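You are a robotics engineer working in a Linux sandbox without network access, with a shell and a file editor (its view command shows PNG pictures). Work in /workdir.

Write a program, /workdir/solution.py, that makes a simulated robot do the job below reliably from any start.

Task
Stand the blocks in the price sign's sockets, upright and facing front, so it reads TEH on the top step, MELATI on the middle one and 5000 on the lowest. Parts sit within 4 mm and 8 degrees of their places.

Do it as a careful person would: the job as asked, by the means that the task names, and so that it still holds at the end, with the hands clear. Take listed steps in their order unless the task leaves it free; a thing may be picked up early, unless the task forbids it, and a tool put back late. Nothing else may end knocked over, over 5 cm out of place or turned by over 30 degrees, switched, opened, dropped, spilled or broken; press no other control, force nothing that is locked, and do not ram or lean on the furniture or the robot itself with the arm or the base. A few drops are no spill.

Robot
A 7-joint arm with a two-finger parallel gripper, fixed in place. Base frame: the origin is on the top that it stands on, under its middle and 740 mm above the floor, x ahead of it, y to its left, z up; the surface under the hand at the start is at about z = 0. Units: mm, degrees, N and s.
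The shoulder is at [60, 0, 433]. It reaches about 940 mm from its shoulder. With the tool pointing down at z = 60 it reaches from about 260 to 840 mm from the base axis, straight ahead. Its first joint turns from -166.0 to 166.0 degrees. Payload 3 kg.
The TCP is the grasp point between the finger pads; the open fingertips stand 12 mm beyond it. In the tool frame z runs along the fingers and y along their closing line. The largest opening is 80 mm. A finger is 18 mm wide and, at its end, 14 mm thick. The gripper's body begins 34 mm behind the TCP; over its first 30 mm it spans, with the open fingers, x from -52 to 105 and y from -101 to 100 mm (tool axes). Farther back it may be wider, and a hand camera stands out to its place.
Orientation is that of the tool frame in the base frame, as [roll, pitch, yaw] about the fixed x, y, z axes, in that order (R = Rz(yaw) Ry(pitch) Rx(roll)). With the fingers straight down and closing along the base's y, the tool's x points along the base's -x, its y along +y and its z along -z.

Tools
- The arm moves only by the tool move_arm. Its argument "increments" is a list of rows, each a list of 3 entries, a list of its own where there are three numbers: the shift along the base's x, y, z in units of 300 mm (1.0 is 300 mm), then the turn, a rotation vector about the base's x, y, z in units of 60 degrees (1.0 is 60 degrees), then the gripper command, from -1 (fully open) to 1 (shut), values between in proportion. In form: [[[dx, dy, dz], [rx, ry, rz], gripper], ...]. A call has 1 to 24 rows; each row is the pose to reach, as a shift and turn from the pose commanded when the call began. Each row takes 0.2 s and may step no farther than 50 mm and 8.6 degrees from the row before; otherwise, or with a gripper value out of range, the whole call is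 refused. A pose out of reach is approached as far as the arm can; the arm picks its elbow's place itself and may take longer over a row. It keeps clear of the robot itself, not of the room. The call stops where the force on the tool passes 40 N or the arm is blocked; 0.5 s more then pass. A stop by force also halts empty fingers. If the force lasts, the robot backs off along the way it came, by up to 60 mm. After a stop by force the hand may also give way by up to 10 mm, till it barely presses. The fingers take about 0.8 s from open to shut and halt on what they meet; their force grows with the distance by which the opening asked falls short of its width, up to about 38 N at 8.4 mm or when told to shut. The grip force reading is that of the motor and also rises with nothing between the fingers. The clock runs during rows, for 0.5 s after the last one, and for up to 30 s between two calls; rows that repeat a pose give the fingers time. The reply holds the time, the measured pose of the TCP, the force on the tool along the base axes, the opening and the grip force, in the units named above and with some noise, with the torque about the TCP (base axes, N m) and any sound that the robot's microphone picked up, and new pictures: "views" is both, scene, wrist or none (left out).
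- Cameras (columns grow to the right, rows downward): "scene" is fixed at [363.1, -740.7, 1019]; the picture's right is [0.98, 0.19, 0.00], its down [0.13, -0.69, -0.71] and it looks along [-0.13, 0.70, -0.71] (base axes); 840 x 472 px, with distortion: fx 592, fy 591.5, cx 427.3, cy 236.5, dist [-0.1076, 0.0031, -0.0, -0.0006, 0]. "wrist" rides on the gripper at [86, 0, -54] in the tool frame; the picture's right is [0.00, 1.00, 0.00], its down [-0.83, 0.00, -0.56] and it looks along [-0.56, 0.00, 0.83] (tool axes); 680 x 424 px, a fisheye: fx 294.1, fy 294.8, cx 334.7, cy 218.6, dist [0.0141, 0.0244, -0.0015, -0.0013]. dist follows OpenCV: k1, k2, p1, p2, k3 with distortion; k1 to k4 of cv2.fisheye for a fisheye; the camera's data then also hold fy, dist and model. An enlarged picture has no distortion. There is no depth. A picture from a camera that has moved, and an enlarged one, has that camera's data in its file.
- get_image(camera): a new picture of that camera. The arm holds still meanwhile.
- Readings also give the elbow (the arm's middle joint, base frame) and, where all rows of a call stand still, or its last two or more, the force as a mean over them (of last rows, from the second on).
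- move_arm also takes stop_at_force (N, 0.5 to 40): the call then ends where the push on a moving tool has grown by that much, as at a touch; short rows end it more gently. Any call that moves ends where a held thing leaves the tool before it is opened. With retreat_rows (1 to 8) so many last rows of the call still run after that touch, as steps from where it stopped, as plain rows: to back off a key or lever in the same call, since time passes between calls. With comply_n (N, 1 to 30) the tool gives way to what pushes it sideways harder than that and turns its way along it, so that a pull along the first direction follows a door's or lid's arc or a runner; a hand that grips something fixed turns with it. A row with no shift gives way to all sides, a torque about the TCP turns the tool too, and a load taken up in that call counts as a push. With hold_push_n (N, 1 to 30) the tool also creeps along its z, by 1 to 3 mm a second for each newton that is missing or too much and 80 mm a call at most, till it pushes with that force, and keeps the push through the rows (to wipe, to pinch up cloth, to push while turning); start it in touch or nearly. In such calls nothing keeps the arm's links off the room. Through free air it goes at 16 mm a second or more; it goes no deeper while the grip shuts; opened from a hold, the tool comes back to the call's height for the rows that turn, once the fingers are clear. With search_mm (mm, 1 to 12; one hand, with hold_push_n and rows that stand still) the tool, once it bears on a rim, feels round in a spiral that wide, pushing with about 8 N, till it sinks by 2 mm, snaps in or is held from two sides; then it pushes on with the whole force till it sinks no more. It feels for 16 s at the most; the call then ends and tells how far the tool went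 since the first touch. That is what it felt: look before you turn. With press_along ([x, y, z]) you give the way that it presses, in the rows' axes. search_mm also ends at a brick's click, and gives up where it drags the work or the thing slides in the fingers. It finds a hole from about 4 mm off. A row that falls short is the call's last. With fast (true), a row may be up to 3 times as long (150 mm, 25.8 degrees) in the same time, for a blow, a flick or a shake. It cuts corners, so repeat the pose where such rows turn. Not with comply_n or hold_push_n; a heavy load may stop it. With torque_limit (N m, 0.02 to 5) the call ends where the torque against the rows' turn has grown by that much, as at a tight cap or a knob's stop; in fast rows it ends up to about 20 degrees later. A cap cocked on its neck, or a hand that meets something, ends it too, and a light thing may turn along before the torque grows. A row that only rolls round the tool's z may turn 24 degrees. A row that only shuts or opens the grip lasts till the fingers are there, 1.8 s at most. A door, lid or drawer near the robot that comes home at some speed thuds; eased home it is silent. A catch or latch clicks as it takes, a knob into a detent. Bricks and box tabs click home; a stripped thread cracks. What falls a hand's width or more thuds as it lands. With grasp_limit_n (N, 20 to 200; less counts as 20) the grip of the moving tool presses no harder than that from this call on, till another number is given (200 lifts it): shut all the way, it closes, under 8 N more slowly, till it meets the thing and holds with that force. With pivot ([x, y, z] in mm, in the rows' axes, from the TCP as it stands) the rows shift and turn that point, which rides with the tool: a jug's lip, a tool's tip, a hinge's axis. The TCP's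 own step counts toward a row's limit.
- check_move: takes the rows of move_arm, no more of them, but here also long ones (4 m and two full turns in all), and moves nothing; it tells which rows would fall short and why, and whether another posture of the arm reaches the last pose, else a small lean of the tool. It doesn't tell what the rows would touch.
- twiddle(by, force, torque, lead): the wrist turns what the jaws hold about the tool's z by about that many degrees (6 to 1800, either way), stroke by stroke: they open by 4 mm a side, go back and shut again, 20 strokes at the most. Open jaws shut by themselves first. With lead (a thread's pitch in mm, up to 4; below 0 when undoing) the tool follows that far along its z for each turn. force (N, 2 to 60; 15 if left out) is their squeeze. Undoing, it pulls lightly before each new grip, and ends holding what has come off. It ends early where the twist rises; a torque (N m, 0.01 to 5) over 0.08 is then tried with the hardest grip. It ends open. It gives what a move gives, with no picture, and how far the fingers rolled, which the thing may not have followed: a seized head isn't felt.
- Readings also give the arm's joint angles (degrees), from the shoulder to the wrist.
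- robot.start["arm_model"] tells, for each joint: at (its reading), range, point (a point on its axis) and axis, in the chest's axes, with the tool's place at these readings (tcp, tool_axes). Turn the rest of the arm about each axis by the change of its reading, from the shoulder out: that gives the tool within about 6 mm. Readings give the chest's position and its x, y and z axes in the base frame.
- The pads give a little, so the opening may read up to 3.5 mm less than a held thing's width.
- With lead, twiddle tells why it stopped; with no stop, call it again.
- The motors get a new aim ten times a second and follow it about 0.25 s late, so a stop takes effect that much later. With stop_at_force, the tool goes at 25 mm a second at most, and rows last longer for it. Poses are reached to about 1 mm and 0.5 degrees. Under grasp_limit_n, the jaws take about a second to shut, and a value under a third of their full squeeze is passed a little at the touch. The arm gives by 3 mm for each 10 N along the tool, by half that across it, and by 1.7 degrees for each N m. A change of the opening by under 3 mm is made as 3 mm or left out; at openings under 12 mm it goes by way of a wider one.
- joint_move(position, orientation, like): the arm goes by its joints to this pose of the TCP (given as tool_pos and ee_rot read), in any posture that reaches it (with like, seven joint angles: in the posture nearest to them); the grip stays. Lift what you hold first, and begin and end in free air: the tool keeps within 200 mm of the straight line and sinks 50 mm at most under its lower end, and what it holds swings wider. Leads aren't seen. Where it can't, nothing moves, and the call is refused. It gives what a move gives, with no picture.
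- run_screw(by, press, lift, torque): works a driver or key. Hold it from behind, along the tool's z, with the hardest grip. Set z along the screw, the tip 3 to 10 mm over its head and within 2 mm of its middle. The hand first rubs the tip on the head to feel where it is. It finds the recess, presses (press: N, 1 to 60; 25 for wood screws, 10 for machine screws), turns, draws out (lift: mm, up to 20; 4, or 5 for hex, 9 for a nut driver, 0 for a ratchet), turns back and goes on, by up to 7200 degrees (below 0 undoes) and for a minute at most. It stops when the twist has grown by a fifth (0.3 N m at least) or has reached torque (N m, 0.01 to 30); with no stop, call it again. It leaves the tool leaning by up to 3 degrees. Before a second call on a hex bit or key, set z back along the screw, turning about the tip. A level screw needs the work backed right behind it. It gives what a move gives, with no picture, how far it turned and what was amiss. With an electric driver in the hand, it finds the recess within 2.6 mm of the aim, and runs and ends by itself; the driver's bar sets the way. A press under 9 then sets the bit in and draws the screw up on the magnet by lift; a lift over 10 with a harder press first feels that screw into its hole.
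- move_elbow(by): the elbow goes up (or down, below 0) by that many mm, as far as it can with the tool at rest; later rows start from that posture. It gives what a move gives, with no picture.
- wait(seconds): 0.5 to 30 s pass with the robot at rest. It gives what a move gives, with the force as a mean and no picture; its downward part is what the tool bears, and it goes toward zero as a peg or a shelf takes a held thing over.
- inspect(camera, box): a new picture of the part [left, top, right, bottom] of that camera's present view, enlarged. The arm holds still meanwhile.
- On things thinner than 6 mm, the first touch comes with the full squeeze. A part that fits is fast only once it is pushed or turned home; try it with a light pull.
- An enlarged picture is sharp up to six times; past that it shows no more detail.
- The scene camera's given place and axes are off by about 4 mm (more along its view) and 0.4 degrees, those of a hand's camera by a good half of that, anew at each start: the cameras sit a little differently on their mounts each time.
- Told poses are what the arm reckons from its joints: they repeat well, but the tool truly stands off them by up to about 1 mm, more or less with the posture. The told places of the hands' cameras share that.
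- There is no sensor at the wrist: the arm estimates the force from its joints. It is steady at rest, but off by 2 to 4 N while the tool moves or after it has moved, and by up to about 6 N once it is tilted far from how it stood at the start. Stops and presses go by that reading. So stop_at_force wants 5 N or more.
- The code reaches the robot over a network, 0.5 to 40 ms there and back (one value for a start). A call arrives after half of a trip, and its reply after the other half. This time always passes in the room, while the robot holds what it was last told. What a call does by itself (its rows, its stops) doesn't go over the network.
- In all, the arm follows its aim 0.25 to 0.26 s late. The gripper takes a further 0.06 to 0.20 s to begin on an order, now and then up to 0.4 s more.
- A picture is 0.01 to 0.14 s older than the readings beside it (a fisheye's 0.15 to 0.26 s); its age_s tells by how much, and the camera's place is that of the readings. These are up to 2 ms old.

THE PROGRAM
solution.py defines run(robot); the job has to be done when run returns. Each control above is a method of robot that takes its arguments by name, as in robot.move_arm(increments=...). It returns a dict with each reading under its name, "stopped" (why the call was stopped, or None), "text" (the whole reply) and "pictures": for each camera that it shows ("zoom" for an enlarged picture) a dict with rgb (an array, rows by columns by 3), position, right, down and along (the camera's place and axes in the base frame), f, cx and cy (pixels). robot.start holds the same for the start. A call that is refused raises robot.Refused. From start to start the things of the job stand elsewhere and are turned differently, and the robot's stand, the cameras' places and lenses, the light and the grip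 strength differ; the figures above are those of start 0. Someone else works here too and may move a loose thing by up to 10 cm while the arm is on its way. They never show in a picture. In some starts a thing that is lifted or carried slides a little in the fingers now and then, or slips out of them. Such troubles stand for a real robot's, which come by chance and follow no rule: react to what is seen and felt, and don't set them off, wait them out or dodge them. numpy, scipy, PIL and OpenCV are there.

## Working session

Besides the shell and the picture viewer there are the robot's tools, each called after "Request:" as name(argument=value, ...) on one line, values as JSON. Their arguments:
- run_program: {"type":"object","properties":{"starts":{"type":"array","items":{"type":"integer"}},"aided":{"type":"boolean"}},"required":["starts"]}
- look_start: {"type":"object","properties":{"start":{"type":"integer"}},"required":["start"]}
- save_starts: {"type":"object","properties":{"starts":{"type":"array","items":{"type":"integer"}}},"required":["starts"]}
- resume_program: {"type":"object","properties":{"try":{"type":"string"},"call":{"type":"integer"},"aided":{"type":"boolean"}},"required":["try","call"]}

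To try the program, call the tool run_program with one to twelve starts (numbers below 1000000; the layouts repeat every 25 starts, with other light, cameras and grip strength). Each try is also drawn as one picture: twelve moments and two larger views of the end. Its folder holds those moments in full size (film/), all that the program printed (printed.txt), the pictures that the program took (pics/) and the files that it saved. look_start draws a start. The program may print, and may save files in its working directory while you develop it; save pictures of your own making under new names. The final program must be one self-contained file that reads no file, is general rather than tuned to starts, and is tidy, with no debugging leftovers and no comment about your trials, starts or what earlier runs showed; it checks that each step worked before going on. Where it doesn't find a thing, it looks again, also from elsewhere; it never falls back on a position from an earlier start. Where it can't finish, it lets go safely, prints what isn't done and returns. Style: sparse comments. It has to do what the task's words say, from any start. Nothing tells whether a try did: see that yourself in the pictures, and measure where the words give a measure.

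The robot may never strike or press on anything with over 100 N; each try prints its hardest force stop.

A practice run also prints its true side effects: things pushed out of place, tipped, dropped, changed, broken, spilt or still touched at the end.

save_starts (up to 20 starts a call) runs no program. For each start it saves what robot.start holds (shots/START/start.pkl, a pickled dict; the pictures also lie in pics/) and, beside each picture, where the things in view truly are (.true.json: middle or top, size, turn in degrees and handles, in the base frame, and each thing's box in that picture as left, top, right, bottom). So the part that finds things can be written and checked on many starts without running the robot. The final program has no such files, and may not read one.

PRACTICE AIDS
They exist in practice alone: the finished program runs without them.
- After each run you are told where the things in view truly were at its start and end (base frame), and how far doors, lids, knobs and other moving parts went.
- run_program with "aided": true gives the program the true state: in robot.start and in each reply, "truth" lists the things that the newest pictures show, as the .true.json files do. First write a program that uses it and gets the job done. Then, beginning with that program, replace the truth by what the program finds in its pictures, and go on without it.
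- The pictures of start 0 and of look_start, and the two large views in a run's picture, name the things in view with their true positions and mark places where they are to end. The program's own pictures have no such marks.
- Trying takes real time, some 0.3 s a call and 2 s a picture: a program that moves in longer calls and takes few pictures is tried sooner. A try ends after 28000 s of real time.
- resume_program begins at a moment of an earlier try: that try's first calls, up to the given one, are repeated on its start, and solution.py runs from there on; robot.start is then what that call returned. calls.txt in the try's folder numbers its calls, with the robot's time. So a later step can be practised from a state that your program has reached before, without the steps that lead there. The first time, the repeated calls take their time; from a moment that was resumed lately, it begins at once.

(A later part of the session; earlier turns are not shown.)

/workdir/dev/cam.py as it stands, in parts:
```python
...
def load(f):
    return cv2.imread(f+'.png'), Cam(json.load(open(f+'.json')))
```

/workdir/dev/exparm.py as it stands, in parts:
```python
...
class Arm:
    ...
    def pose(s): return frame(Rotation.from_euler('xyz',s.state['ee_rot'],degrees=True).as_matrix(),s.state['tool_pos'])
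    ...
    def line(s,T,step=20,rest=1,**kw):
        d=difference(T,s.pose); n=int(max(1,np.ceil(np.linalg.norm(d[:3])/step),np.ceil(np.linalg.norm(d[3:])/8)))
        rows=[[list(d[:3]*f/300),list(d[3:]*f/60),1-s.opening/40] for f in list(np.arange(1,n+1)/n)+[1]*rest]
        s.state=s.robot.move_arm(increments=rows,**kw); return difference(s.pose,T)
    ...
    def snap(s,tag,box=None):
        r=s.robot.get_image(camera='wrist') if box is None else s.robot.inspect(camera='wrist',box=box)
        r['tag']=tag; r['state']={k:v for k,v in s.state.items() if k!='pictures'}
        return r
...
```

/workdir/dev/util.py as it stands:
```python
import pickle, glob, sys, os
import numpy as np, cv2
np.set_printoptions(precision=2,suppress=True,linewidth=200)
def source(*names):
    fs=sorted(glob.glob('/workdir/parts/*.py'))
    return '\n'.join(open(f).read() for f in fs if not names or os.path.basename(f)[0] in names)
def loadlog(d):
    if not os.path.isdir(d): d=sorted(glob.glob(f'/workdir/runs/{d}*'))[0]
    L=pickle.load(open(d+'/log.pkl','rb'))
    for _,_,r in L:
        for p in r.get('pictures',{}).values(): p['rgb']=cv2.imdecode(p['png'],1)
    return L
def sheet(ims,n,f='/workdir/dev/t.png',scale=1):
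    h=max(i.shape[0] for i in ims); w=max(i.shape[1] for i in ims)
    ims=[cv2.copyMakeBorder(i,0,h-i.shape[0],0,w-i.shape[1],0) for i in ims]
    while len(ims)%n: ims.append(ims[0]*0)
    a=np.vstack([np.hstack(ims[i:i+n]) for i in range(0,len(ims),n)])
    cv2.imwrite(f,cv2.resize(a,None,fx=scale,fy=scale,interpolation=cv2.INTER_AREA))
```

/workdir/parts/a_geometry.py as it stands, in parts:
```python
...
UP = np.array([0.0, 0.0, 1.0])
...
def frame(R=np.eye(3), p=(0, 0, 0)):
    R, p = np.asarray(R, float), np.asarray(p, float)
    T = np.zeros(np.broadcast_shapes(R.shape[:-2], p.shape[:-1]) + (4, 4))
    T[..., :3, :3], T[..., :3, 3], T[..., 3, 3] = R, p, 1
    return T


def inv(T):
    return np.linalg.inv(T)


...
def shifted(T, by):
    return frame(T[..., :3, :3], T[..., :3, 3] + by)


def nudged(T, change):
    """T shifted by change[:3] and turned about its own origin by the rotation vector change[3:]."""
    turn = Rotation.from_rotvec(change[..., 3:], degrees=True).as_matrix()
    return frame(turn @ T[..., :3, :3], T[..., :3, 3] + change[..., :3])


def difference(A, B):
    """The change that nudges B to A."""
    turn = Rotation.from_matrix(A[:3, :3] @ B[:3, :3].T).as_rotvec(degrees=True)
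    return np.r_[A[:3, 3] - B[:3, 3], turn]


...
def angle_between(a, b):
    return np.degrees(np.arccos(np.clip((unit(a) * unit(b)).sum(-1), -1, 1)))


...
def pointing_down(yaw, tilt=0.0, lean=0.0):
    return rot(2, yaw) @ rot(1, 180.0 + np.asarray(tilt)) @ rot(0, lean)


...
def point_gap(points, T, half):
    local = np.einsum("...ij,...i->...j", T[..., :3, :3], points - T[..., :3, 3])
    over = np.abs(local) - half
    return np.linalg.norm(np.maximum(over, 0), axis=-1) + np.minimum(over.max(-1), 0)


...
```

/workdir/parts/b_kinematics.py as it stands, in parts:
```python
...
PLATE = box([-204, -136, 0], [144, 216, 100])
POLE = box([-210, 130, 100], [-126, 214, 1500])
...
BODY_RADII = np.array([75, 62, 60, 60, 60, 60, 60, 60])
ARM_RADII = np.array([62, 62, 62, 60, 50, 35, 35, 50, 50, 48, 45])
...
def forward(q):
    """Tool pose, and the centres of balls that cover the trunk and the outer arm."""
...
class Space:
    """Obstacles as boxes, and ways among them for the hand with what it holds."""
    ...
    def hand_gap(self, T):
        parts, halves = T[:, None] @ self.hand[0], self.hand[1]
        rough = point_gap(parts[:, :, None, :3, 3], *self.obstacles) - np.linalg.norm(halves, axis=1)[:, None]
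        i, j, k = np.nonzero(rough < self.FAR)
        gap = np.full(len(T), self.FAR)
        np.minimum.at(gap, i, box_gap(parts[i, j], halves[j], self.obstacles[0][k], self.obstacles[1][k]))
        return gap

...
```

Request:
resume_program(try="runs/007_start0", call=85)

```text
start 0: the program ran to its end; ended at 242 s after 92 calls; force stops 0; side effects: sign block10 is still touched; picture: runs/011_start0/film.png
truly, at the start (base frame, mm): stepped sign stand middle [315.0, 190.0, 45.0], turned -90.0 degrees; letter block middle [251.0, -78.0, 31.0], turned -87.0 degrees; letter block middle [244.0, 452.0, 31.0], turned -94.0 degrees; letter block middle [333.0, -16.0, 31.0], turned -87.0 degrees; letter block middle [333.0, 503.0, 31.0], turned -94.0 degrees; letter block middle [341.0, -190.0, 31.0], turned -87.0 degrees; letter block middle [252.0, 568.0, 31.0], turned -94.0 degrees; letter block middle [253.0, -136.0, 31.0], turned -87.0 degrees; letter block middle [324.0, 388.0, 31.0], turned -94.0 degrees; letter block middle [336.0, -74.0, 31.0], turned -87.0 degrees; number block middle [337.0, 561.0, 31.0], turned -94.0 degrees; number block middle [248.0, 510.0, 31.0], turned -94.0 degrees; number block middle [256.0, -194.0, 31.0], turned -87.0 degrees; number block middle [329.0, 446.0, 31.0], turned -94.0 degrees; teal letter tray middle [291.0, 478.0, 7.0], turned -94.0 degrees; green t-shirt middle [267.0, 753.0, 37.0], its own corners (two of the hem, then the upper outer ends) [[257.0, 669.0, 2.0], [239.0, 759.0, 2.0], [368.0, 769.0, 1.0], [192.0, 695.0, 1.0]], the middle of its top edge [336.0, 840.0, 7.0], 17% lying open
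truly, at the end (base frame, mm): stepped sign stand middle [315.0, 190.0, 45.0], turned -90.0 degrees; letter block middle [251.0, -78.0, 31.0], turned -87.0 degrees; letter block middle [244.0, 452.0, 31.0], turned -94.0 degrees; letter block middle [333.0, -16.0, 31.0], turned -87.0 degrees; letter block middle [333.0, 503.0, 31.0], turned -94.0 degrees; letter block middle [341.0, -190.0, 31.0], turned -87.0 degrees; letter block middle [252.0, 568.0, 31.0], turned -94.0 degrees; letter block middle [253.0, -136.0, 31.0], turned -87.0 degrees; letter block middle [324.0, 388.0, 31.0], turned -94.0 degrees; letter block middle [336.0, -74.0, 31.0], turned -87.0 degrees; number block middle [257.0, 247.0, 41.0], turned -90.0 degrees; number block middle [230.0, 331.0, 132.0], turned 117.0 degrees; number block middle [256.0, -194.0, 31.0], turned -87.0 degrees; number block middle [257.0, 209.0, 41.0], turned -90.0 degrees; teal letter tray middle [291.0, 478.0, 7.0], turned -94.0 degrees; green t-shirt middle [267.0, 753.0, 37.0], its own corners (two of the hem, then the upper outer ends) [[257.0, 669.0, 2.0], [239.0, 759.0, 2.0], [368.0, 769.0, 1.0], [192.0, 695.0, 1.0]], the middle of its top edge [336.0, 840.0, 7.0], 17% lying open
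nt_move it found no way there; nothing moved
 NO [  42.   17.  -29.  161.  -92.  -28. -169.] [  27.   17.   -1.  149. -137.   -8.  -72.]
  ok [  42.   17.  -29.  161.  -92.  -28. -169.] [  35.   17.  -15.  155. -114.  -18. -120.] None
  ok [  33.   17.  -14.  154. -116.  -17. -118.] [  27.   17.   -1.  149. -137.   -8.  -72.] None
 ok [  27.   17.   -2.  149. -134.   -8.  -76.] [  93.   13.  -50.  155. -150.  -20.  -36.] None
 ok [  91.   12.  -47.  154. -153.  -20.  -33.] [   5.   23.  -31.  149. -160.  -21.  -48.] None
 ok [   7.   24.  -33.  150. -158.  -21.  -51.] [ -45.    6.   15.  156. -156.  -11.  -60.] None
   REFUSED joint_move it found no way there; nothing moved
 NO [ -35.    5.    2.  158. -146.  -11.  -73.] [ -29.   21.   23.  161. -145.  -14. -162.]
  ok [ -35.    5.    2.  158. -146.  -11.  -73.] [ -32.   13.   12.  159. -145.  -12. -118.] None
   REFUSED joint_move it found no way there; nothing moved
  NO [ -32.   13.   12.  159. -146.  -13. -116.] [ -29.   21.   23.  161. -145.  -14. -162.]
   ok [ -32.   13.   12.  159. -146.  -13. -116.] [ -30.   17.   17.  160. -145.  -13. -139.] None
   REFUSED joint_move it found no way there; nothing moved
   NO [ -34.   18.   23.  159. -153.  -13. -130.] [ -29.   21.   23.  161. -145.  -14. -162.]
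   REFUSED joint_move it found no way there; nothing moved
    NO [ -34.   18.   23.  159. -153.  -13. -130.] [ -31.   20.   23.  160. -149.  -13. -146.]
     ok [ -34.   18.   23.  159. -153.  -13. -130.] [ -32.   19.   23.  159. -151.  -13. -138.] None
   REFUSED joint_move it found no way there; nothing moved
     NO [ -34.   19.   26.  159. -154.  -13. -133.] [ -31.   20.   23.  160. -149.  -13. -146.]
 ok [ -34.   19.   26.  159. -154.  -13. -133.] [  -8.   23.    2.  149. -150.  -15. -150.] None
 ok [  -8.   23.    3.  148. -152.  -16. -148.] [ 103.   26.  -55.  145. -131.  -28. -168.] None
   REFUSED joint_move it found no way there; nothing moved
 NO [ 101.   25.  -52.  144. -134.  -27. -165.] [  34.   14.   25.  153.  -38.   24. -201.]
   REFUSED joint_move it found no way there; nothing moved
  NO [ 101.   25.  -52.  144. -134.  -27. -165.] [  67.   19.  -13.  149.  -86.   -2. -183.]
   ok [ 101.   25.  -52.  144. -134.  -27. -165.] [  84.   22.  -33.  147. -110.  -15. -174.] None
   ok [  83.   22.  -32.  146. -111.  -14. -173.] [  67.   19.  -13.  149.  -86.   -2. -183.] None
  ok [  65.   19.  -11.  149.  -87.   -1. -183.] [  34.   14.   25.  153.  -38.   24. -201.] None
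real 303 s, cpu 1 s
```

```bash
cd /workdir && grep -v REFUSED runs/011_start0/printed.txt
```

```text
 NO [ 51.   4.  -9. 161. -37.   8. -12.] [  49.   22.  -20.  152. -137.  -11.   78.]
  ok [ 51.   4.  -9. 161. -37.   8. -12.] [ 50.  13. -15. 156. -87.  -1.  33.] None
  ok [ 50.  13. -14. 156. -86.  -1.  32.] [  49.   22.  -20.  152. -137.  -11.   78.] None
 NO [  50.   22.  -21.  152. -134.  -11.   74.] [ 51.   4.  -9. 161. -37.   8. -12.]
  ok [  50.   22.  -21.  152. -134.  -11.   74.] [ 50.  13. -15. 156. -85.  -1.  31.] None
  ok [ 49.  13. -14. 156. -85.  -1.  31.] [ 51.   4.  -9. 161. -37.   8. -12.] None
 NO [ 46.   4.  -4. 160. -38.   9. -11.] [  69.    4.  -54.  169.  -73.   -4. -108.]
  ok [ 46.   4.  -4. 160. -38.   9. -11.] [ 57.   4. -29. 165. -55.   3. -60.] None
  NO [ 51.   4. -23. 165. -55.   3. -60.] [  69.    4.  -54.  169.  -73.   -4. -108.]
   ok [ 51.   4. -23. 165. -55.   3. -60.] [ 60.   4. -39. 167. -64.  -0. -84.] None
   NO [ 56.   4. -35. 166. -66.  -0. -82.] [  69.    4.  -54.  169.  -73.   -4. -108.]
    ok [ 56.   4. -35. 166. -66.  -0. -82.] [ 62.   4. -44. 167. -69.  -2. -95.] None
    NO [ 53.   3. -35. 167. -70.  -1. -94.] [  69.    4.  -54.  169.  -73.   -4. -108.]
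     ok [ 53.   3. -35. 167. -70.  -1. -94.] [  61.    4.  -45.  168.  -72.   -2. -101.] None
     NO [  51.    3.  -35.  168.  -71.   -1. -102.] [  69.    4.  -54.  169.  -73.   -4. -108.]
 ok [  51.    3.  -35.  168.  -71.   -1. -102.] [123.   9. -57. 164.   3.  19. -45.] None
 NO [118.   8. -54. 164.  -2.  19. -42.] [  -2.    3.  -26.  164. -130.  -11.   81.]
  ok [118.   8. -54. 164.  -2.  19. -42.] [ 58.   5. -40. 164. -66.   4.  19.] None
  NO [ 56.   5. -38. 164. -65.   4.  18.] [  -2.    3.  -26.  164. -130.  -11.   81.]
   ok [ 56.   5. -38. 164. -65.   4.  18.] [ 27.   4. -32. 164. -97.  -4.  50.] None
   ok [ 28.   4. -33. 164. -98.  -4.  51.] [  -2.    3.  -26.  164. -130.  -11.   81.] None
 ok [   8.    3.  -38.  164. -126.  -12.   77.] [  14.   31.  -45.  140. -150.  -26.   96.] None
 ok [  16.   32.  -47.  140. -147.  -27.   94.] [  89.   22.  -34.  140. -150.  -25.   30.] None
 NO [  88.   22.  -34.  140. -150.  -24.   30.] [ 39.  18.  14. 153. -24.  11.  90.]
  NO [  88.   22.  -34.  140. -150.  -24.   30.] [ 64.  20. -10. 146. -87.  -7.  60.]
   ok [  88.   22.  -34.  140. -150.  -24.   30.] [  76.   21.  -22.  143. -118.  -16.   45.] None
   ok [  78.   21.  -23.  144. -116.  -16.   42.] [ 64.  20. -10. 146. -87.  -7.  60.] None
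  ok [ 63.  20.  -9. 146. -89.  -7.  62.] [ 39.  18.  14. 153. -24.  11.  90.] None
 ok [ 40.  18.  14. 153. -23.  10.  89.] [-21.  24.  55. 164. -84.  10.  -3.] None
 ok [-20.  23.  53. 164. -82.   8.  -4.] [-15.  -2.  64. 164.   7.  17.  99.] None
 ok [-10.  -2.  59. 165.   6.  16. 100.] [-25.  15.  69. 166. -38.  34.  18.] None
 ok [-24.  14.  68. 167. -36.  33.  17.] [ 96.   9. -34. 150.  12.  33.  -3.] None
 ok [ 97.   9. -35. 150.  12.  33.  -3.] [ 56.   6.   2. 162.  30.   2. -36.] None
 NO [ 61.   6.  -2. 162.  32.   2. -37.] [ -57.   20.   56.  154.  130.  -21. -120.]
  ok [ 61.   6.  -2. 162.  32.   2. -37.] [  2.  13.  27. 158.  81. -10. -78.] None
  NO [  2.  12.  26. 161.  69. -10. -67.] [ -57.   20.   56.  154.  130.  -21. -120.]
   ok [  2.  12.  26. 161.  69. -10. -67.] [-28.  16.  41. 158.  99. -16. -93.] None
   ok [-29.  16.  42. 157. 101. -16. -96.] [ -57.   20.   56.  154.  130.  -21. -120.] None
 ok [ -59.   21.   57.  154.  128.  -22. -118.] [ 16.  17.   6. 160. 135. -13.  -3.] None
 ok [ 16.  18.   6. 160. 137. -13.  -6.] [  4.   6.  26. 165. 154.  10.   6.] None
 ok [  6.   6.  24. 165. 153.  10.   7.] [104.  19. -38. 151.  41.  18.  84.] None
 ok [103.  19. -37. 151.  39.  18.  86.] [136.  12. -68. 156.  47.  29.  39.] None
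 ok [132.  10. -65. 156.  44.  28.  41.] [ 37.  16.   9. 148.  -9.  36.   0.] None
 NO [ 37.  16.  10. 148.  -9.  36.   0.] [ -1.  27.  64. 154. 118. -28. -24.]
  ok [ 37.  16.  10. 148.  -9.  36.   0.] [ 18.  22.  37. 151.  54.   4. -12.] None
  NO [ 16.  22.  38. 151.  51.   4. -10.] [ -1.  27.  64. 154. 118. -28. -24.]
   ok [ 16.  22.  38. 151.  51.   4. -10.] [  8.  25.  51. 152.  84. -12. -17.] None
   ok [  6.  25.  53. 154.  76. -13. -10.] [ -1.  27.  64. 154. 118. -28. -24.] None
 ok [ -1.  27.  64. 154. 118. -27. -24.] [-44.  17.  52. 153. 139. -21.  21.] None
 ok [-42.  17.  49. 153. 141. -20.  18.] [-72.  34.  56. 154. 122. -25. 102.] None
 ok [-70.  33.  54. 153. 126. -23.  98.] [-87.  16.  64. 163. 141.  -8. -30.] None
 ok [-88.  15.  67. 164. 136.  -7. -23.] [-31.   7.  39. 170. 113. -16. -15.] None
 ok [-34.   7.  42. 170. 112. -16. -14.] [ 29.  19.  14. 156. 133. -17.  -3.] None
 ok [ 24.  19.  19. 157. 128. -17.   1.] [ 11.  29.  47. 151. 138. -24.  69.] None
 ok [ 11.  29.  47. 151. 138. -24.  69.] [ 25.  13.  36. 149. 159. -21. -60.] None
 ok [ 21.  14.  40. 150. 156. -22. -57.] [ -71.   29.   52.  156.  153.  -25. -120.] None
 ok [ -73.   30.   54.  156.  151.  -26. -117.] [  30.   16.   18.  151.  158.  -24. -183.] None
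 ok [  24.   16.   24.  152.  154.  -25. -178.] [ 11.  10. -19. 151. 159. -18. -87.] None
 ok [  2.   9.  -9. 152. 153. -18. -80.] [ 25.  15.  23. 155. 151. -12.  -9.] None
 ok [ 26.  15.  21. 155. 154. -12. -12.] [  42.   19.   12.  156.  145.   -7. -132.] None
 ok [  42.   18.   12.  157.  143.   -6. -129.] [  23.   -7.   23.  171.  157.   -9. -117.] None
 NO [  27.   -8.   20.  171.  154.   -9. -113.] [  30.   19.   29.  138.  159.  -27. -186.]
  ok [  27.   -8.   20.  171.  154.   -9. -113.] [  28.    6.   24.  155.  157.  -18. -149.] None
  ok [  33.    6.   19.  154.  159.  -18. -153.] [  30.   19.   29.  138.  159.  -27. -186.] None
 ok [  25.   20.   34.  138.  156.  -27. -182.] [-39.  13.  63. 156. 147. -21. -75.] None
 ok [-39.  13.  62. 156. 148. -21. -77.] [  1.  10.  58. 158. 129.  -9.  42.] None
 NO [  1.  10.  57. 158. 130. -10.  41.] [ 22.  13.  28. 153.  12.  18.  66.]
  ok [  1.  10.  57. 158. 130. -10.  41.] [ 11.  12.  43. 156.  71.   4.  54.] None
  ok [ 12.  12.  42. 156.  69.   4.  55.] [ 22.  13.  28. 153.  12.  18.  66.] None
 ok [ 23.  13.  27. 153.  13.  18.  65.] [100.   9. -48. 164.  36.  12. -45.] None
 ok [ 97.   9. -45. 164.  32.  11. -42.] [  45.   18.  -32.  160.  -92.  -29. -168.] None
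 NO [  42.   17.  -29.  161.  -92.  -28. -169.] [  27.   17.   -1.  149. -137.   -8.  -72.]
  ok [  42.   17.  -29.  161.  -92.  -28. -169.] [  35.   17.  -15.  155. -114.  -18. -120.] None
  ok [  33.   17.  -14.  154. -116.  -17. -118.] [  27.   17.   -1.  149. -137.   -8.  -72.] None
 ok [  27.   17.   -2.  149. -134.   -8.  -76.] [  93.   13.  -50.  155. -150.  -20.  -36.] None
 ok [  91.   12.  -47.  154. -153.  -20.  -33.] [   5.   23.  -31.  149. -160.  -21.  -48.] None
 ok [   7.   24.  -33.  150. -158.  -21.  -51.] [ -45.    6.   15.  156. -156.  -11.  -60.] None
 NO [ -35.    5.    2.  158. -146.  -11.  -73.] [ -29.   21.   23.  161. -145.  -14. -162.]
  ok [ -35.    5.    2.  158. -146.  -11.  -73.] [ -32.   13.   12.  159. -145.  -12. -118.] None
  NO [ -32.   13.   12.  159. -146.  -13. -116.] [ -29.   21.   23.  161. -145.  -14. -162.]
   ok [ -32.   13.   12.  159. -146.  -13. -116.] [ -30.   17.   17.  160. -145.  -13. -139.] None
   NO [ -34.   18.   23.  159. -153.  -13. -130.] [ -29.   21.   23.  161. -145.  -14. -162.]
    NO [ -34.   18.   23.  159. -153.  -13. -130.] [ -31.   20.   23.  160. -149.  -13. -146.]
     ok [ -34.   18.   23.  159. -153.  -13. -130.] [ -32.   19.   23.  159. -151.  -13. -138.] None
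     NO [ -34.   19.   26.  159. -154.  -13. -133.] [ -31.   20.   23.  160. -149.  -13. -146.]
 ok [ -34.   19.   26.  159. -154.  -13. -133.] [  -8.   23.    2.  149. -150.  -15. -150.] None
 ok [  -8.   23.    3.  148. -152.  -16. -148.] [ 103.   26.  -55.  145. -131.  -28. -168.] None
 NO [ 101.   25.  -52.  144. -134.  -27. -165.] [  34.   14.   25.  153.  -38.   24. -201.]
  NO [ 101.   25.  -52.  144. -134.  -27. -165.] [  67.   19.  -13.  149.  -86.   -2. -183.]
   ok [ 101.   25.  -52.  144. -134.  -27. -165.] [  84.   22.  -33.  147. -110.  -15. -174.] None
   ok [  83.   22.  -32.  146. -111.  -14. -173.] [  67.   19.  -13.  149.  -86.   -2. -183.] None
  ok [  65.   19.  -11.  149.  -87.   -1. -183.] [  34.   14.   25.  153.  -38.   24. -201.] None
real 303 s, cpu 1 s
```

```bash
cd /workdir && cat > dev/jm.py <<'EOF'
import sys,re; sys.path.insert(0,'/workdir/dev')
from util import *
exec(source('a','b'))
D=pickle.load(open('runs/011_start0/hops.pkl','rb'))
held=inv(frame(pointing_down(180),[0,0,18]))
P=Space([PLATE,POLE],16,held); P.FAR=200
for ok,a,b in D:
    q=np.linspace(np.array(a,float),np.array(b,float),40); T,body,arm=forward(q); p=T[:,:3,3]
    hand = (point_gap(body[:, :, None], (T[:, None] @ P.hand[0])[:, None], P.hand[1]).min(2) - BODY_RADII).min(1)
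    o=(np.linalg.norm(body[:, :, None] - arm[:, None, 4:], axis=-1) - BODY_RADII[:, None] - ARM_RADII[4:]); own = o.min((1,2))
    ast=np.linalg.norm(p - np.linspace(p[0], p[-1], len(p)), axis=1).max()
    t=angle_between(T[:,:3,2],-UP); g=P.hand_gap(T)
    print(ok,np.array(b).round().astype(int),p[-1].round().astype(int),'hand %.0f/%.0f own %.0f/%.0f astray %.0f sink %.0f rise %.0f tilt %.0f %.0f %.0f plate %.0f/%.0f'%(hand.min(),hand[-1],own.min(),own[-1],ast,min(p[0,2],p[-1,2])-p[:,2].min(),p[:,2].max()-max(p[0,2],p[-1,2]),t[0],t[-1],t.max(),g.min(),g[-1]))
EOF
python dev/jm.py
```

```text
0 [  49   22  -20  152 -137  -11   78] [257 171 125] hand 88/88 own 97/130 astray 42 sink 0 rise 0 tilt 10 0 12 plate 58/59
1 [ 50  13 -15 156 -87  -1  33] [298 268 158] hand 169/169 own 97/99 astray 10 sink 0 rise 0 tilt 10 11 12 plate 70/70
1 [  49   22  -20  152 -137  -11   78] [257 171 125] hand 88/88 own 98/130 astray 13 sink 0 rise 0 tilt 11 0 11 plate 58/59
0 [ 51   4  -9 161 -37   8 -12] [326 282 194] hand 88/204 own 96/104 astray 41 sink 0 rise 0 tilt 0 10 12 plate 58/109
1 [ 50  13 -15 156 -85  -1  31] [300 266 157] hand 88/168 own 98/98 astray 12 sink 0 rise 0 tilt 0 11 11 plate 58/70
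1 [ 51   4  -9 161 -37   8 -12] [326 282 194] hand 169/204 own 96/104 astray 9 sink 0 rise 0 tilt 11 10 12 plate 71/109
0 [  69    4  -54  169  -73   -4 -108] [328 153 180] hand 122/133 own 16/16 astray 15 sink 0 rise 0 tilt 10 10 11 plate 104/139
1 [ 57   4 -29 165 -55   3 -60] [341 213 184] hand 159/159 own 78/78 astray 4 sink 0 rise 0 tilt 10 11 11 plate 103/125
0 [  69    4  -54  169  -73   -4 -108] [328 153 180] hand 123/133 own 16/16 astray 4 sink 0 rise 0 tilt 11 10 11 plate 125/139
1 [ 60   4 -39 167 -64   0 -84] [337 182 181] hand 125/125 own 54/54 astray 1 sink 0 rise 0 tilt 11 11 11 plate 125/150
0 [  69    4  -54  169  -73   -4 -108] [328 153 180] hand 124/133 own 16/16 astray 1 sink 0 rise 0 tilt 11 10 11 plate 139/139
1 [ 62   4 -44 167 -69  -2 -95] [333 167 180] hand 124/125 own 36/36 astray 0 sink 0 rise 0 tilt 11 10 11 plate 148/168
0 [  69    4  -54  169  -73   -4 -108] [328 153 180] hand 129/133 own 16/16 astray 0 sink 0 rise 0 tilt 10 10 10 plate 139/139
1 [  61    4  -45  168  -72   -2 -101] [330 160 180] hand 129/129 own 31/31 astray 0 sink 0 rise 0 tilt 10 10 10 plate 143/143
0 [  69    4  -54  169  -73   -4 -108] [328 153 180] hand 133/133 own 16/16 astray 1 sink 0 rise 0 tilt 10 10 10 plate 139/139
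1 [123   9 -57 164   3  19 -45] [225 282 166] hand 125/149 own 42/108 astray 28 sink 0 rise 0 tilt 10 10 10 plate 74/74
0 [  -2    3  -26  164 -130  -11   81] [310 -30 191] hand 87/87 own 43/63 astray 104 sink 0 rise 0 tilt 10 10 13 plate 74/121
1 [ 58   5 -40 164 -66   4  19] [367 156 180] hand 151/166 own 63/63 astray 25 sink 0 rise 0 tilt 10 13 13 plate 74/128
0 [  -2    3  -26  164 -130  -11   81] [310 -30 191] hand 87/87 own 44/63 astray 28 sink 0 rise 0 tilt 12 10 13 plate 121/121
1 [ 27   4 -32 164 -97  -4  50] [367  64 186] hand 135/135 own 44/44 astray 7 sink 0 rise 0 tilt 12 13 13 plate 128/143
1 [  -2    3  -26  164 -130  -11   81] [310 -30 191] hand 87/87 own 44/63 astray 7 sink 0 rise 0 tilt 13 10 13 plate 121/121
1 [  14   31  -45  140 -150  -26   96] [ 316 -145  152] hand 87/123 own 44/165 astray 7 sink 0 rise 0 tilt 10 10 10 plate 109/109
1 [  89   22  -34  140 -150  -25   30] [210 284 173] hand 118/134 own 164/166 astray 91 sink 0 rise 0 tilt 10 0 10 plate 60/60
0 [ 39  18  14 153 -24  11  90] [268 344 139] hand 134/225 own 130/139 astray 79 sink 0 rise 0 tilt 0 0 15 plate 60/78
0 [ 64  20 -10 146 -87  -7  60] [218 390 155] hand 134/229 own 131/131 astray 27 sink 0 rise 0 tilt 0 15 15 plate 59/107
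1 [  76   21  -22  143 -118  -16   45] [192 352 158] hand 134/173 own 144/144 astray 7 sink 0 rise 0 tilt 0 11 11 plate 58/75
1 [ 64  20 -10 146 -87  -7  60] [218 390 155] hand 173/229 own 131/131 astray 6 sink 0 rise 0 tilt 11 15 15 plate 73/107
1 [ 39  18  14 153 -24  11  90] [268 344 139] hand 225/225 own 130/139 astray 21 sink 0 rise 0 tilt 15 0 15 plate 78/78
1 [-21  24  55 164 -84  10  -3] [209 267 154] hand 115/115 own 22/22 astray 19 sink 10 rise 0 tilt 0 10 10 plate 59/59
1 [-15  -2  64 164   7  17  99] [299 261 199] hand 116/148 own 21/100 astray 16 sink 0 rise 0 tilt 10 0 10 plate 60/119
1 [-25  15  69 166 -38  34  18] [212 198 150] hand 110/110 own 39/39 astray 13 sink 0 rise 0 tilt 0 20 20 plate 47/47
1 [ 96   9 -34 150  12  33  -3] [255 346 194] hand 110/231 own 41/169 astray 43 sink 11 rise 0 tilt 20 10 23 plate 47/147
1 [ 56   6   2 162  30   2 -36] [297 306 187] hand 207/207 own 146/146 astray 12 sink 4 rise 0 tilt 10 10 10 plate 123/134
0 [ -57   20   56  154  130  -21 -120] [316 -63 169] hand 94/94 own 118/118 astray 112 sink 7 rise 0 tilt 10 0 13 plate 124/124
1 [  2  13  27 158  81 -10 -78] [410  80 168] hand 173/173 own 148/169 astray 33 sink 0 rise 0 tilt 10 12 13 plate 134/181
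0 [ -57   20   56  154  130  -21 -120] [316 -63 169] hand 94/94 own 118/118 astray 38 sink 6 rise 0 tilt 12 0 12 plate 124/124
1 [-28  16  41 158  99 -16 -93] [378 -25 163] hand 137/137 own 155/156 astray 10 sink 0 rise 0 tilt 12 9 12 plate 149/149
1 [ -57   20   56  154  130  -21 -120] [316 -63 169] hand 94/94 own 118/118 astray 9 sink 0 rise 0 tilt 9 0 9 plate 124/124
1 [ 16  17   6 160 135 -13  -3] [265  -7 142] hand 36/36 own 111/111 astray 16 sink 1 rise 0 tilt 0 10 10 plate 77/79
1 [  4   6  26 165 154  10   6] [281 114 152] hand 32/68 own 72/72 astray 9 sink 3 rise 0 tilt 10 20 20 plate 70/75
1 [104  19 -38 151  41  18  84] [279 343 157] hand 68/207 own 75/181 astray 35 sink 11 rise 0 tilt 20 0 20 plate 73/91
1 [136  12 -68 156  47  29  39] [226 336 192] hand 163/163 own 146/146 astray 6 sink 0 rise 0 tilt 0 10 10 plate 91/114
1 [ 37  16   9 148  -9  36   0] [309 265 144] hand 165/222 own 146/160 astray 13 sink 0 rise 0 tilt 10 20 20 plate 90/125
0 [ -1  27  64 154 118 -28 -24] [239 215 168] hand 108/108 own 127/127 astray 100 sink 5 rise 0 tilt 20 0 20 plate 75/75
1 [ 18  22  37 151  54   4 -12] [307 334 143] hand 222/231 own 160/187 astray 30 sink 3 rise 0 tilt 20 18 20 plate 110/110
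0 [ -1  27  64 154 118 -28 -24] [239 215 168] hand 108/108 own 127/127 astray 30 sink 0 rise 0 tilt 18 0 18 plate 75/75
1 [  8  25  51 152  84 -12 -17] [299 288 148] hand 171/171 own 176/176 astray 8 sink 0 rise 0 tilt 18 14 18 plate 99/99
1 [ -1  27  64 154 118 -28 -24] [239 215 168] hand 108/108 own 127/127 astray 11 sink 0 rise 0 tilt 14 0 14 plate 74/75
1 [-44  17  52 153 139 -21  21] [321 -15 176] hand 90/103 own 117/117 astray 25 sink 0 rise 0 tilt 0 0 1 plate 74/113
1 [-72  34  56 154 122 -25 102] [282 -85 131] hand 93/93 own 118/130 astray 6 sink 0 rise 0 tilt 0 10 10 plate 78/78
1 [-87  16  64 163 141  -8 -30] [253 -91 157] hand 33/36 own 54/54 astray 5 sink 0 rise 0 tilt 10 10 10 plate 70/82
1 [-31   7  39 170 113 -16 -15] [260 -82 175] hand 34/36 own 52/85 astray 16 sink 1 rise 0 tilt 10 10 10 plate 67/84
1 [ 29  19  14 156 133 -17  -3] [274  82 142] hand 37/59 own 82/135 astray 14 sink 0 rise 0 tilt 10 10 10 plate 71/71
1 [ 11  29  47 151 138 -24  69] [204 183 142] hand 59/118 own 135/136 astray 7 sink 6 rise 0 tilt 10 10 10 plate 36/36
1 [ 25  13  36 149 159 -21 -60] [212 219 190] hand 84/102 own 132/132 astray 6 sink 0 rise 0 tilt 10 0 10 plate 35/51
1 [ -71   29   52  156  153  -25 -120] [221 -37 159] hand 46/47 own 92/92 astray 50 sink 0 rise 0 tilt 0 20 20 plate 51/53
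1 [  30   16   18  151  158  -24 -183] [238 133 173] hand 31/87 own 91/145 astray 24 sink 3 rise 0 tilt 20 10 20 plate 52/79
1 [ 11  10 -19 151 159 -18 -87] [ 314 -105  193] hand 72/75 own 128/128 astray 30 sink 0 rise 0 tilt 10 10 10 plate 80/122
1 [ 25  15  23 155 151 -12  -9] [241 148 152] hand 62/65 own 122/122 astray 35 sink 0 rise 0 tilt 10 0 10 plate 63/63
1 [  42   19   12  156  145   -7 -132] [229 155 126] hand 54/55 own 124/124 astray 0 sink 0 rise 0 tilt 0 0 0 plate 53/53
1 [  23   -7   23  171  157   -9 -117] [225  85 199] hand 20/20 own 43/43 astray 8 sink 0 rise 0 tilt 0 10 10 plate 54/81
0 [  30   19   29  138  159  -27 -186] [256 260 192] hand 20/162 own 47/198 astray 11 sink 0 rise 1 tilt 10 0 10 plate 81/89
1 [  28    6   24  155  157  -18 -149] [252 171 199] hand 20/86 own 47/120 astray 3 sink 0 rise 1 tilt 10 6 10 plate 81/95
1 [  30   19   29  138  159  -27 -186] [256 260 192] hand 86/162 own 127/198 astray 3 sink 0 rise 0 tilt 6 0 6 plate 89/89
1 [-39  13  63 156 147 -21 -75] [292  56 192] hand 60/60 own 83/83 astray 21 sink 0 rise 1 tilt 0 0 1 plate 89/114
1 [  1  10  58 158 129  -9  42] [253 206 178] hand 60/114 own 83/98 astray 16 sink 0 rise 0 tilt 0 10 10 plate 88/88
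0 [ 22  13  28 153  12  18  66] [308 320 166] hand 115/230 own 98/162 astray 53 sink 0 rise 1 tilt 10 10 19 plate 87/121
1 [ 11  12  43 156  71   4  54] [321 296 179] hand 115/188 own 98/167 astray 15 sink 1 rise 0 tilt 10 19 19 plate 87/131
1 [ 22  13  28 153  12  18  66] [308 320 166] hand 188/230 own 162/162 astray 13 sink 0 rise 0 tilt 18 10 18 plate 121/121
1 [100   9 -48 164  36  12 -45] [307 232 166] hand 171/172 own 116/116 astray 18 sink 16 rise 0 tilt 10 0 10 plate 98/100
1 [  45   18  -32  160  -92  -29 -168] [295 203 176] hand 109/109 own 65/65 astray 78 sink 0 rise 0 tilt 0 20 20 plate 99/100
0 [  27   17   -1  149 -137   -8  -72] [308 206 151] hand 108/169 own 65/139 astray 23 sink 0 rise 0 tilt 20 10 20 plate 80/80
1 [  35   17  -15  155 -114  -18 -120] [279 201 159] hand 108/122 own 65/109 astray 6 sink 0 rise 0 tilt 20 12 20 plate 99/99
1 [  27   17   -1  149 -137   -8  -72] [308 206 151] hand 123/169 own 111/139 astray 5 sink 0 rise 0 tilt 12 10 12 plate 80/80
1 [  93   13  -50  155 -150  -20  -36] [210 192 185] hand 104/104 own 99/99 astray 8 sink 0 rise 0 tilt 10 0 10 plate 50/50
1 [   5   23  -31  149 -160  -21  -48] [264 -95 147] hand 104/104 own 102/136 astray 53 sink 0 rise 0 tilt 0 10 10 plate 50/96
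1 [ -45    6   15  156 -156  -11  -60] [314 -82 190] hand 100/100 own 105/105 astray 19 sink 0 rise 0 tilt 10 10 10 plate 97/129
0 [ -29   21   23  161 -145  -14 -162] [224  97 152] hand 24/24 own 76/76 astray 16 sink 0 rise 0 tilt 10 20 20 plate 58/58
1 [ -32   13   12  159 -145  -12 -118] [280  12 161] hand 41/41 own 96/96 astray 4 sink 0 rise 0 tilt 10 10 10 plate 99/99
0 [ -29   21   23  161 -145  -14 -162] [224  97 152] hand 24/24 own 76/76 astray 4 sink 0 rise 0 tilt 10 20 20 plate 58/58
1 [ -30   17   17  160 -145  -13 -139] [254  56 154] hand 34/34 own 86/86 astray 1 sink 0 rise 0 tilt 10 15 15 plate 77/80
0 [ -29   21   23  161 -145  -14 -162] [224  97 152] hand 24/24 own 76/76 astray 1 sink 0 rise 0 tilt 15 20 20 plate 58/58
0 [ -31   20   23  160 -149  -13 -146] [240  78 153] hand 28/28 own 79/79 astray 0 sink 0 rise 0 tilt 15 17 17 plate 78/78
1 [ -32   19   23  159 -151  -13 -138] [247  67 154] hand 31/31 own 81/81 astray 0 sink 0 rise 0 tilt 15 16 16 plate 80/86
0 [ -31   20   23  160 -149  -13 -146] [240  78 153] hand 28/28 own 78/79 astray 0 sink 0 rise 0 tilt 16 17 17 plate 78/78
1 [  -8   23    2  149 -150  -15 -150] [308  49 134] hand 31/79 own 78/145 astray 2 sink 0 rise 0 tilt 16 10 16 plate 78/91
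1 [ 103   26  -55  145 -131  -28 -168] [219 266 177] hand 79/113 own 134/134 astray 25 sink 1 rise 0 tilt 10 0 10 plate 58/58
0 [  34   14   25  153  -38   24 -201] [229 333 151] hand 115/212 own 122/128 astray 64 sink 9 rise 0 tilt 0 10 12 plate 58/93
0 [  67   19  -13  149  -86   -2 -183] [226 361 142] hand 115/199 own 124/124 astray 20 sink 0 rise 0 tilt 0 12 12 plate 57/69
1 [  84   22  -33  147 -110  -15 -174] [213 328 149] hand 115/174 own 130/130 astray 5 sink 0 rise 0 tilt 0 9 9 plate 57/66
1 [  67   19  -13  149  -86   -2 -183] [226 361 142] hand 174/199 own 124/124 astray 5 sink 0 rise 0 tilt 9 12 12 plate 58/69
1 [  34   14   25  153  -38   24 -201] [229 333 151] hand 199/212 own 122/128 astray 16 sink 0 rise 0 tilt 12 10 12 plate 69/93
```

```bash
cd /workdir && python - <<'EOF'
import sys; sys.path.insert(0,'dev')
from util import *
L=loadlog('007')
ims=[]
for i,(n,kw,r) in enumerate(L):
    if 'tag' in r: print(i,n,r['tag'],kw.get('box'),r['state']['tool_pos'],r['state']['ee_rot'])
sel=[r for n,kw,r in L if 'tag' in r and 'zoom' in r['pictures']]
sheet([r['pictures']['zoom']['rgb'][...,::-1] for r in sel[:9]],3,scale=0.85)
EOF
```

```text
3 get_image survey None [424.6, 64.8, 430.5] [179.9, -15.3, -169.6]
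6 get_image survey None [245.3, 320.7, 429.8] [-179.9, -14.9, -120.2]
9 get_image survey None [322.0, -262.0, 430.8] [-179.7, -15.2, 134.6]
13 get_image teal letter tray None [273.9, 479.0, 215.8] [179.8, 0.0, 176.0]
14 inspect teal letter trayzoom [170, 20, 500, 300] [273.9, 479.0, 215.8] [179.8, 0.0, 176.0]
17 get_image stepped sign stand None [277.5, 189.4, 220.0] [-179.9, -20.1, -179.9]
18 inspect stepped sign standzoom [170, 20, 500, 300] [277.5, 189.4, 220.0] [-179.9, -20.1, -179.9]
21 get_image stepped sign stand None [315.2, 152.4, 219.5] [-179.9, -20.0, -90.4]
22 inspect stepped sign standzoom [170, 20, 500, 300] [315.2, 152.4, 219.5] [-179.9, -20.0, -90.4]
25 get_image blue letter tray None [292.2, -105.8, 239.8] [180.0, 15.1, -177.4]
26 inspect blue letter trayzoom [170, 20, 500, 300] [292.2, -105.8, 239.8] [180.0, 15.1, -177.4]
31 get_image hover None [337.4, 561.1, 82.7] [-179.7, 0.0, -94.4]
35 get_image held None [337.1, 561.1, 115.4] [179.9, 0.2, -94.5]
36 inspect heldzoom [265, 150, 405, 380] [337.1, 561.1, 115.4] [179.9, 0.2, -94.5]
40 get_image over None [256.7, 247.4, 124.9] [-179.9, 0.0, -89.8]
44 get_image low None [256.6, 246.8, 77.3] [-179.9, 0.0, -89.8]
45 inspect lowzoom [235, 110, 435, 380] [256.6, 246.8, 77.3] [-179.9, 0.0, -89.8]
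47 get_image in None [256.9, 247.1, 64.4] [-179.9, 0.0, -89.8]
50 get_image placed None [257.1, 247.1, 125.4] [-179.9, 0.1, -90.3]
55 get_image hover None [328.6, 445.3, 82.5] [-180.0, 0.0, -94.5]
59 get_image held None [328.1, 445.8, 115.4] [-180.0, 0.0, -94.5]
60 inspect heldzoom [265, 150, 405, 380] [328.1, 445.8, 115.4] [-180.0, 0.0, -94.5]
64 get_image over None [257.0, 209.0, 125.0] [-179.9, -0.1, -90.2]
68 get_image low None [256.0, 209.0, 78.0] [179.9, 0.2, -89.8]
69 inspect lowzoom [235, 110, 435, 380] [256.0, 209.0, 78.0] [179.9, 0.2, -89.8]
71 get_image in None [257.5, 208.5, 63.6] [179.9, 0.2, -89.8]
74 get_image placed None [257.4, 208.8, 125.5] [-179.8, -0.2, -90.3]
79 get_image hover None [248.4, 509.9, 82.3] [179.7, 0.3, -94.2]
83 get_image held None [247.9, 509.4, 115.2] [-179.6, 0.1, -94.2]
84 inspect heldzoom [265, 150, 405, 380] [247.9, 509.4, 115.2] [-179.6, 0.1, -94.2]
```

View /workdir/dev/t.png

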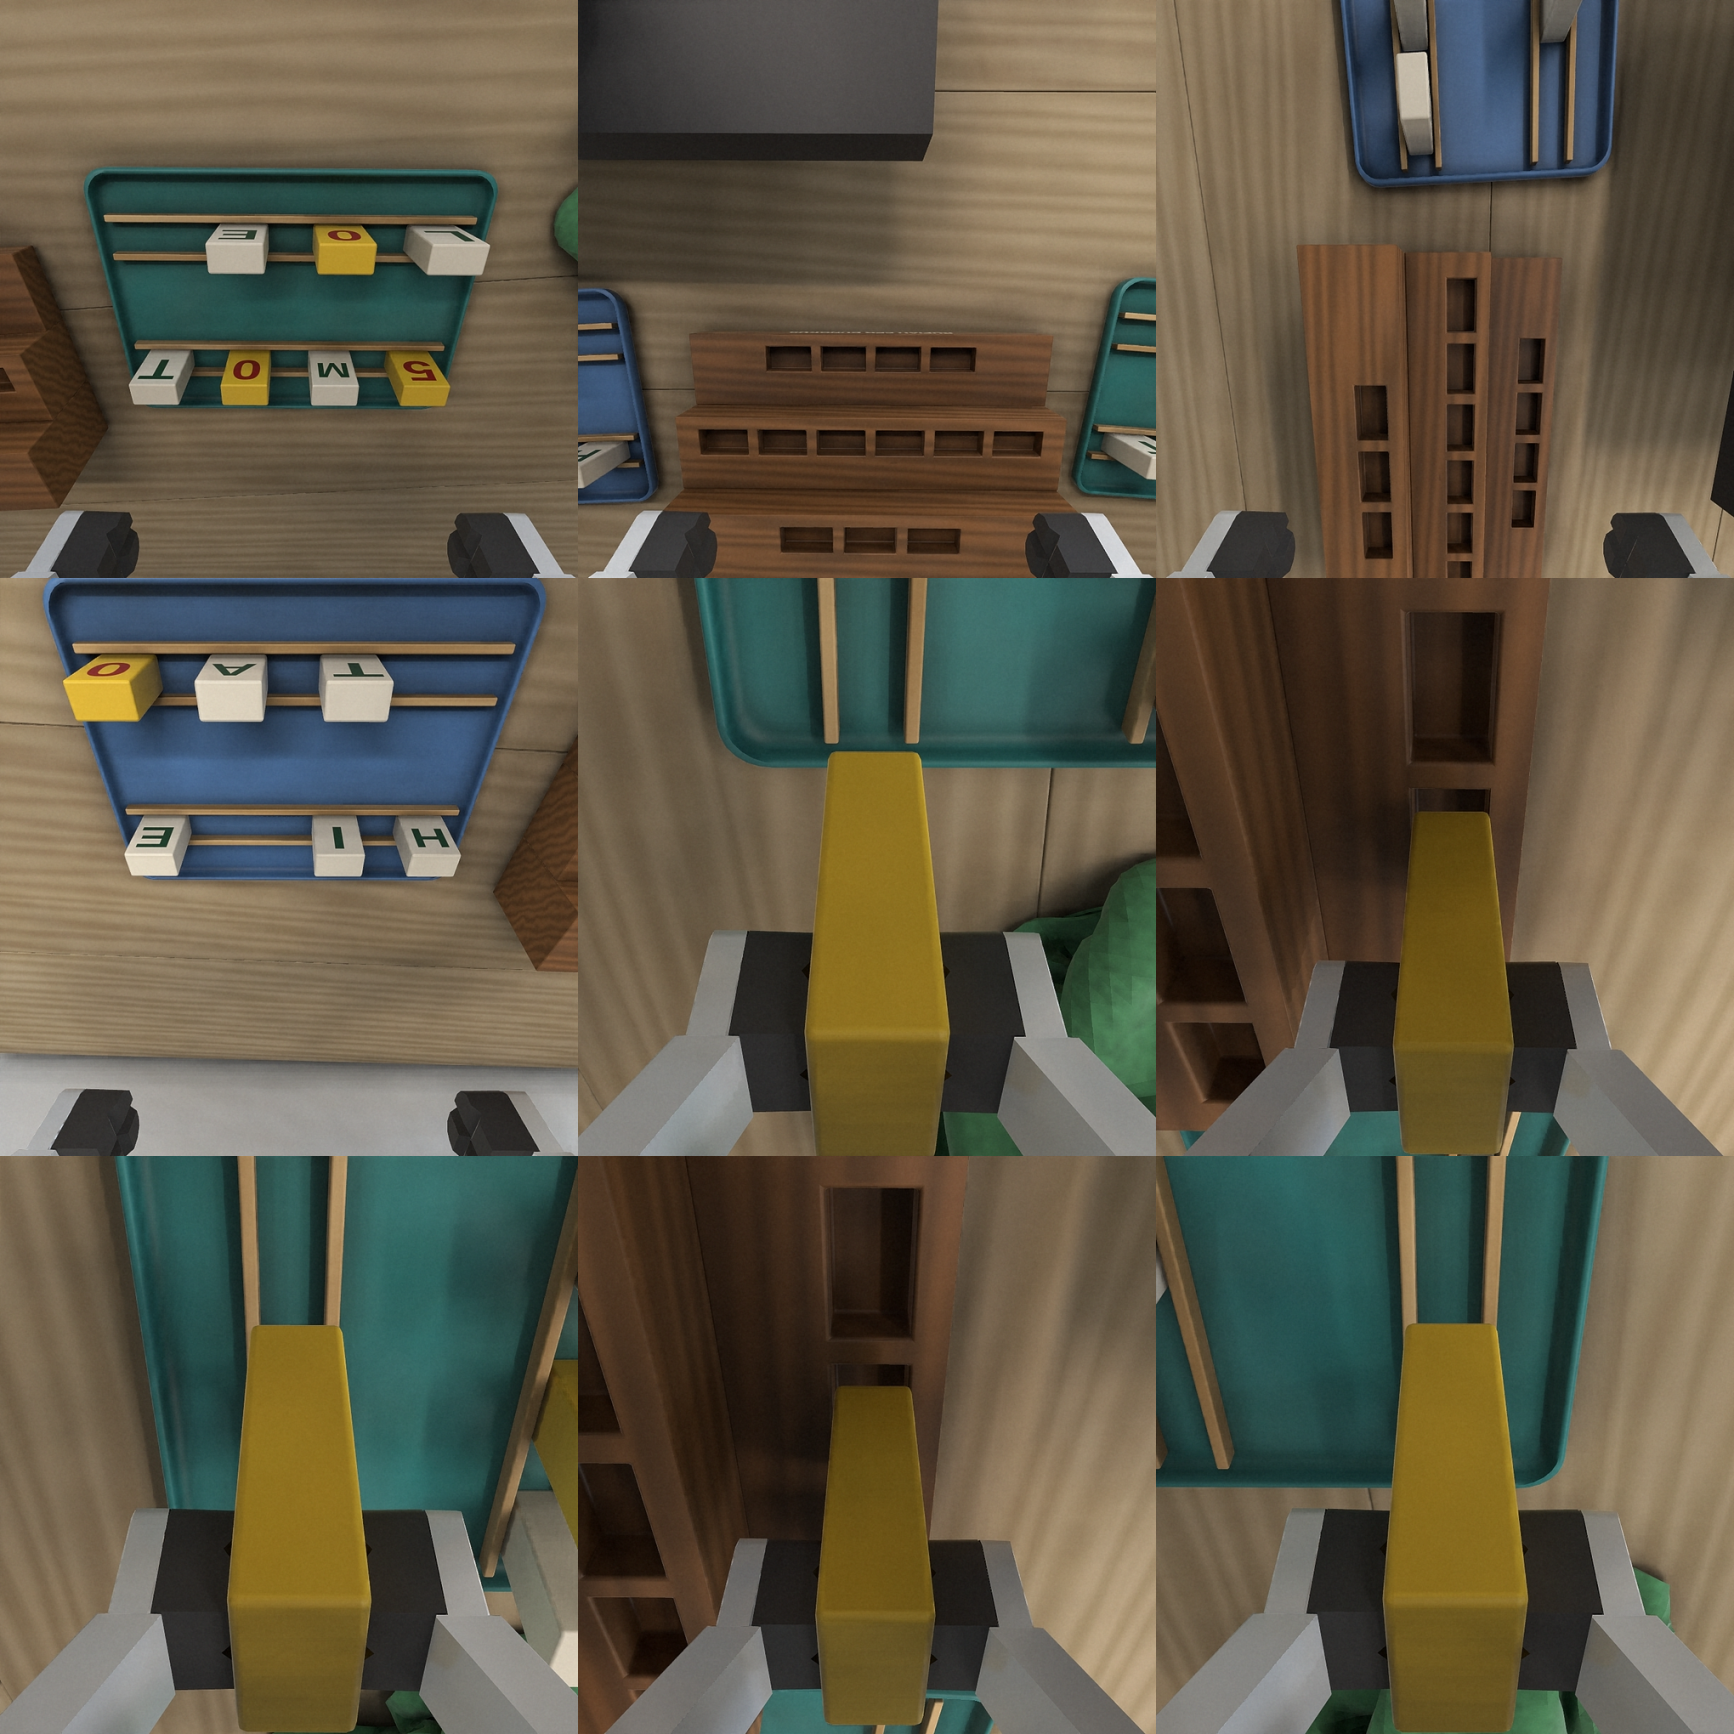

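```bash
cd /workdir && sed -n 36,50p runs/007_start0/calls.txt | cut -c1-200; cat > dev/exp6.py <<'EOF'
def run(robot):
    a=Arm.__new__(Arm); a.robot=robot; a.state=robot.start; a.opening=0
    T0=frame(pointing_down(90),[257,247,59])
    print(difference(a.pose,T0))
    for off in ([0,0,0],[1,0,0],[1.5,0,0],[2,0,0],[-1.5,0,0],[-2,0,0],[-2.5,0,0],[0,1.5,0],[0,2,0],[0,-2,0],[0,-3,0],[0,0,3],[0,0,6],[3,0,0],[2.5,2.5,0],[-3,-3,0]):
        T=nudged(T0,np.array([off[0],off[1],0,0,0,off[2]],float))
        a.line(shifted(a.pose,(76-a.pose[2,3])*UP)); e=a.line(shifted(T,17*UP))
        a.line(shifted(T,-2*UP),step=3,rest=0,stop_at_force=10)
        print(off,'pre',e[:2],'->',difference(a.pose,T0),a.state['wrist_force'],a.state['stopped'])
        if a.pose[2,3]>65:
            t=a.state['t']
            a.state=robot.move_arm(increments=[[[0,0,0],[0,0,0],1]]*2,hold_push_n=10,search_mm=4)
            print('    search',difference(a.pose,T0),a.state['wrist_force'],a.state['stopped'],a.state['t']-t); print(a.state['text'][:600])
    a.snap('x',[235,110,435,380])
EOF
cat parts/a_geometry.py parts/b_kinematics.py dev/exparm.py dev/exp6.py dev/log.py > solution.py
```

```text
36 40.4 s inspect
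37 41.8 s joint_move
38 43.7 s joint_move
39 44.6 s move_arm
40 44.6 s get_image
41 46.2 s move_arm
42 47.1 s move_arm
43 48.0 s move_arm
44 48.0 s get_image
45 48.0 s inspect
46 49.9 s move_arm
47 49.9 s get_image
48 50.8 s move_arm
49 52.4 s move_arm
50 52.4 s get_image
```

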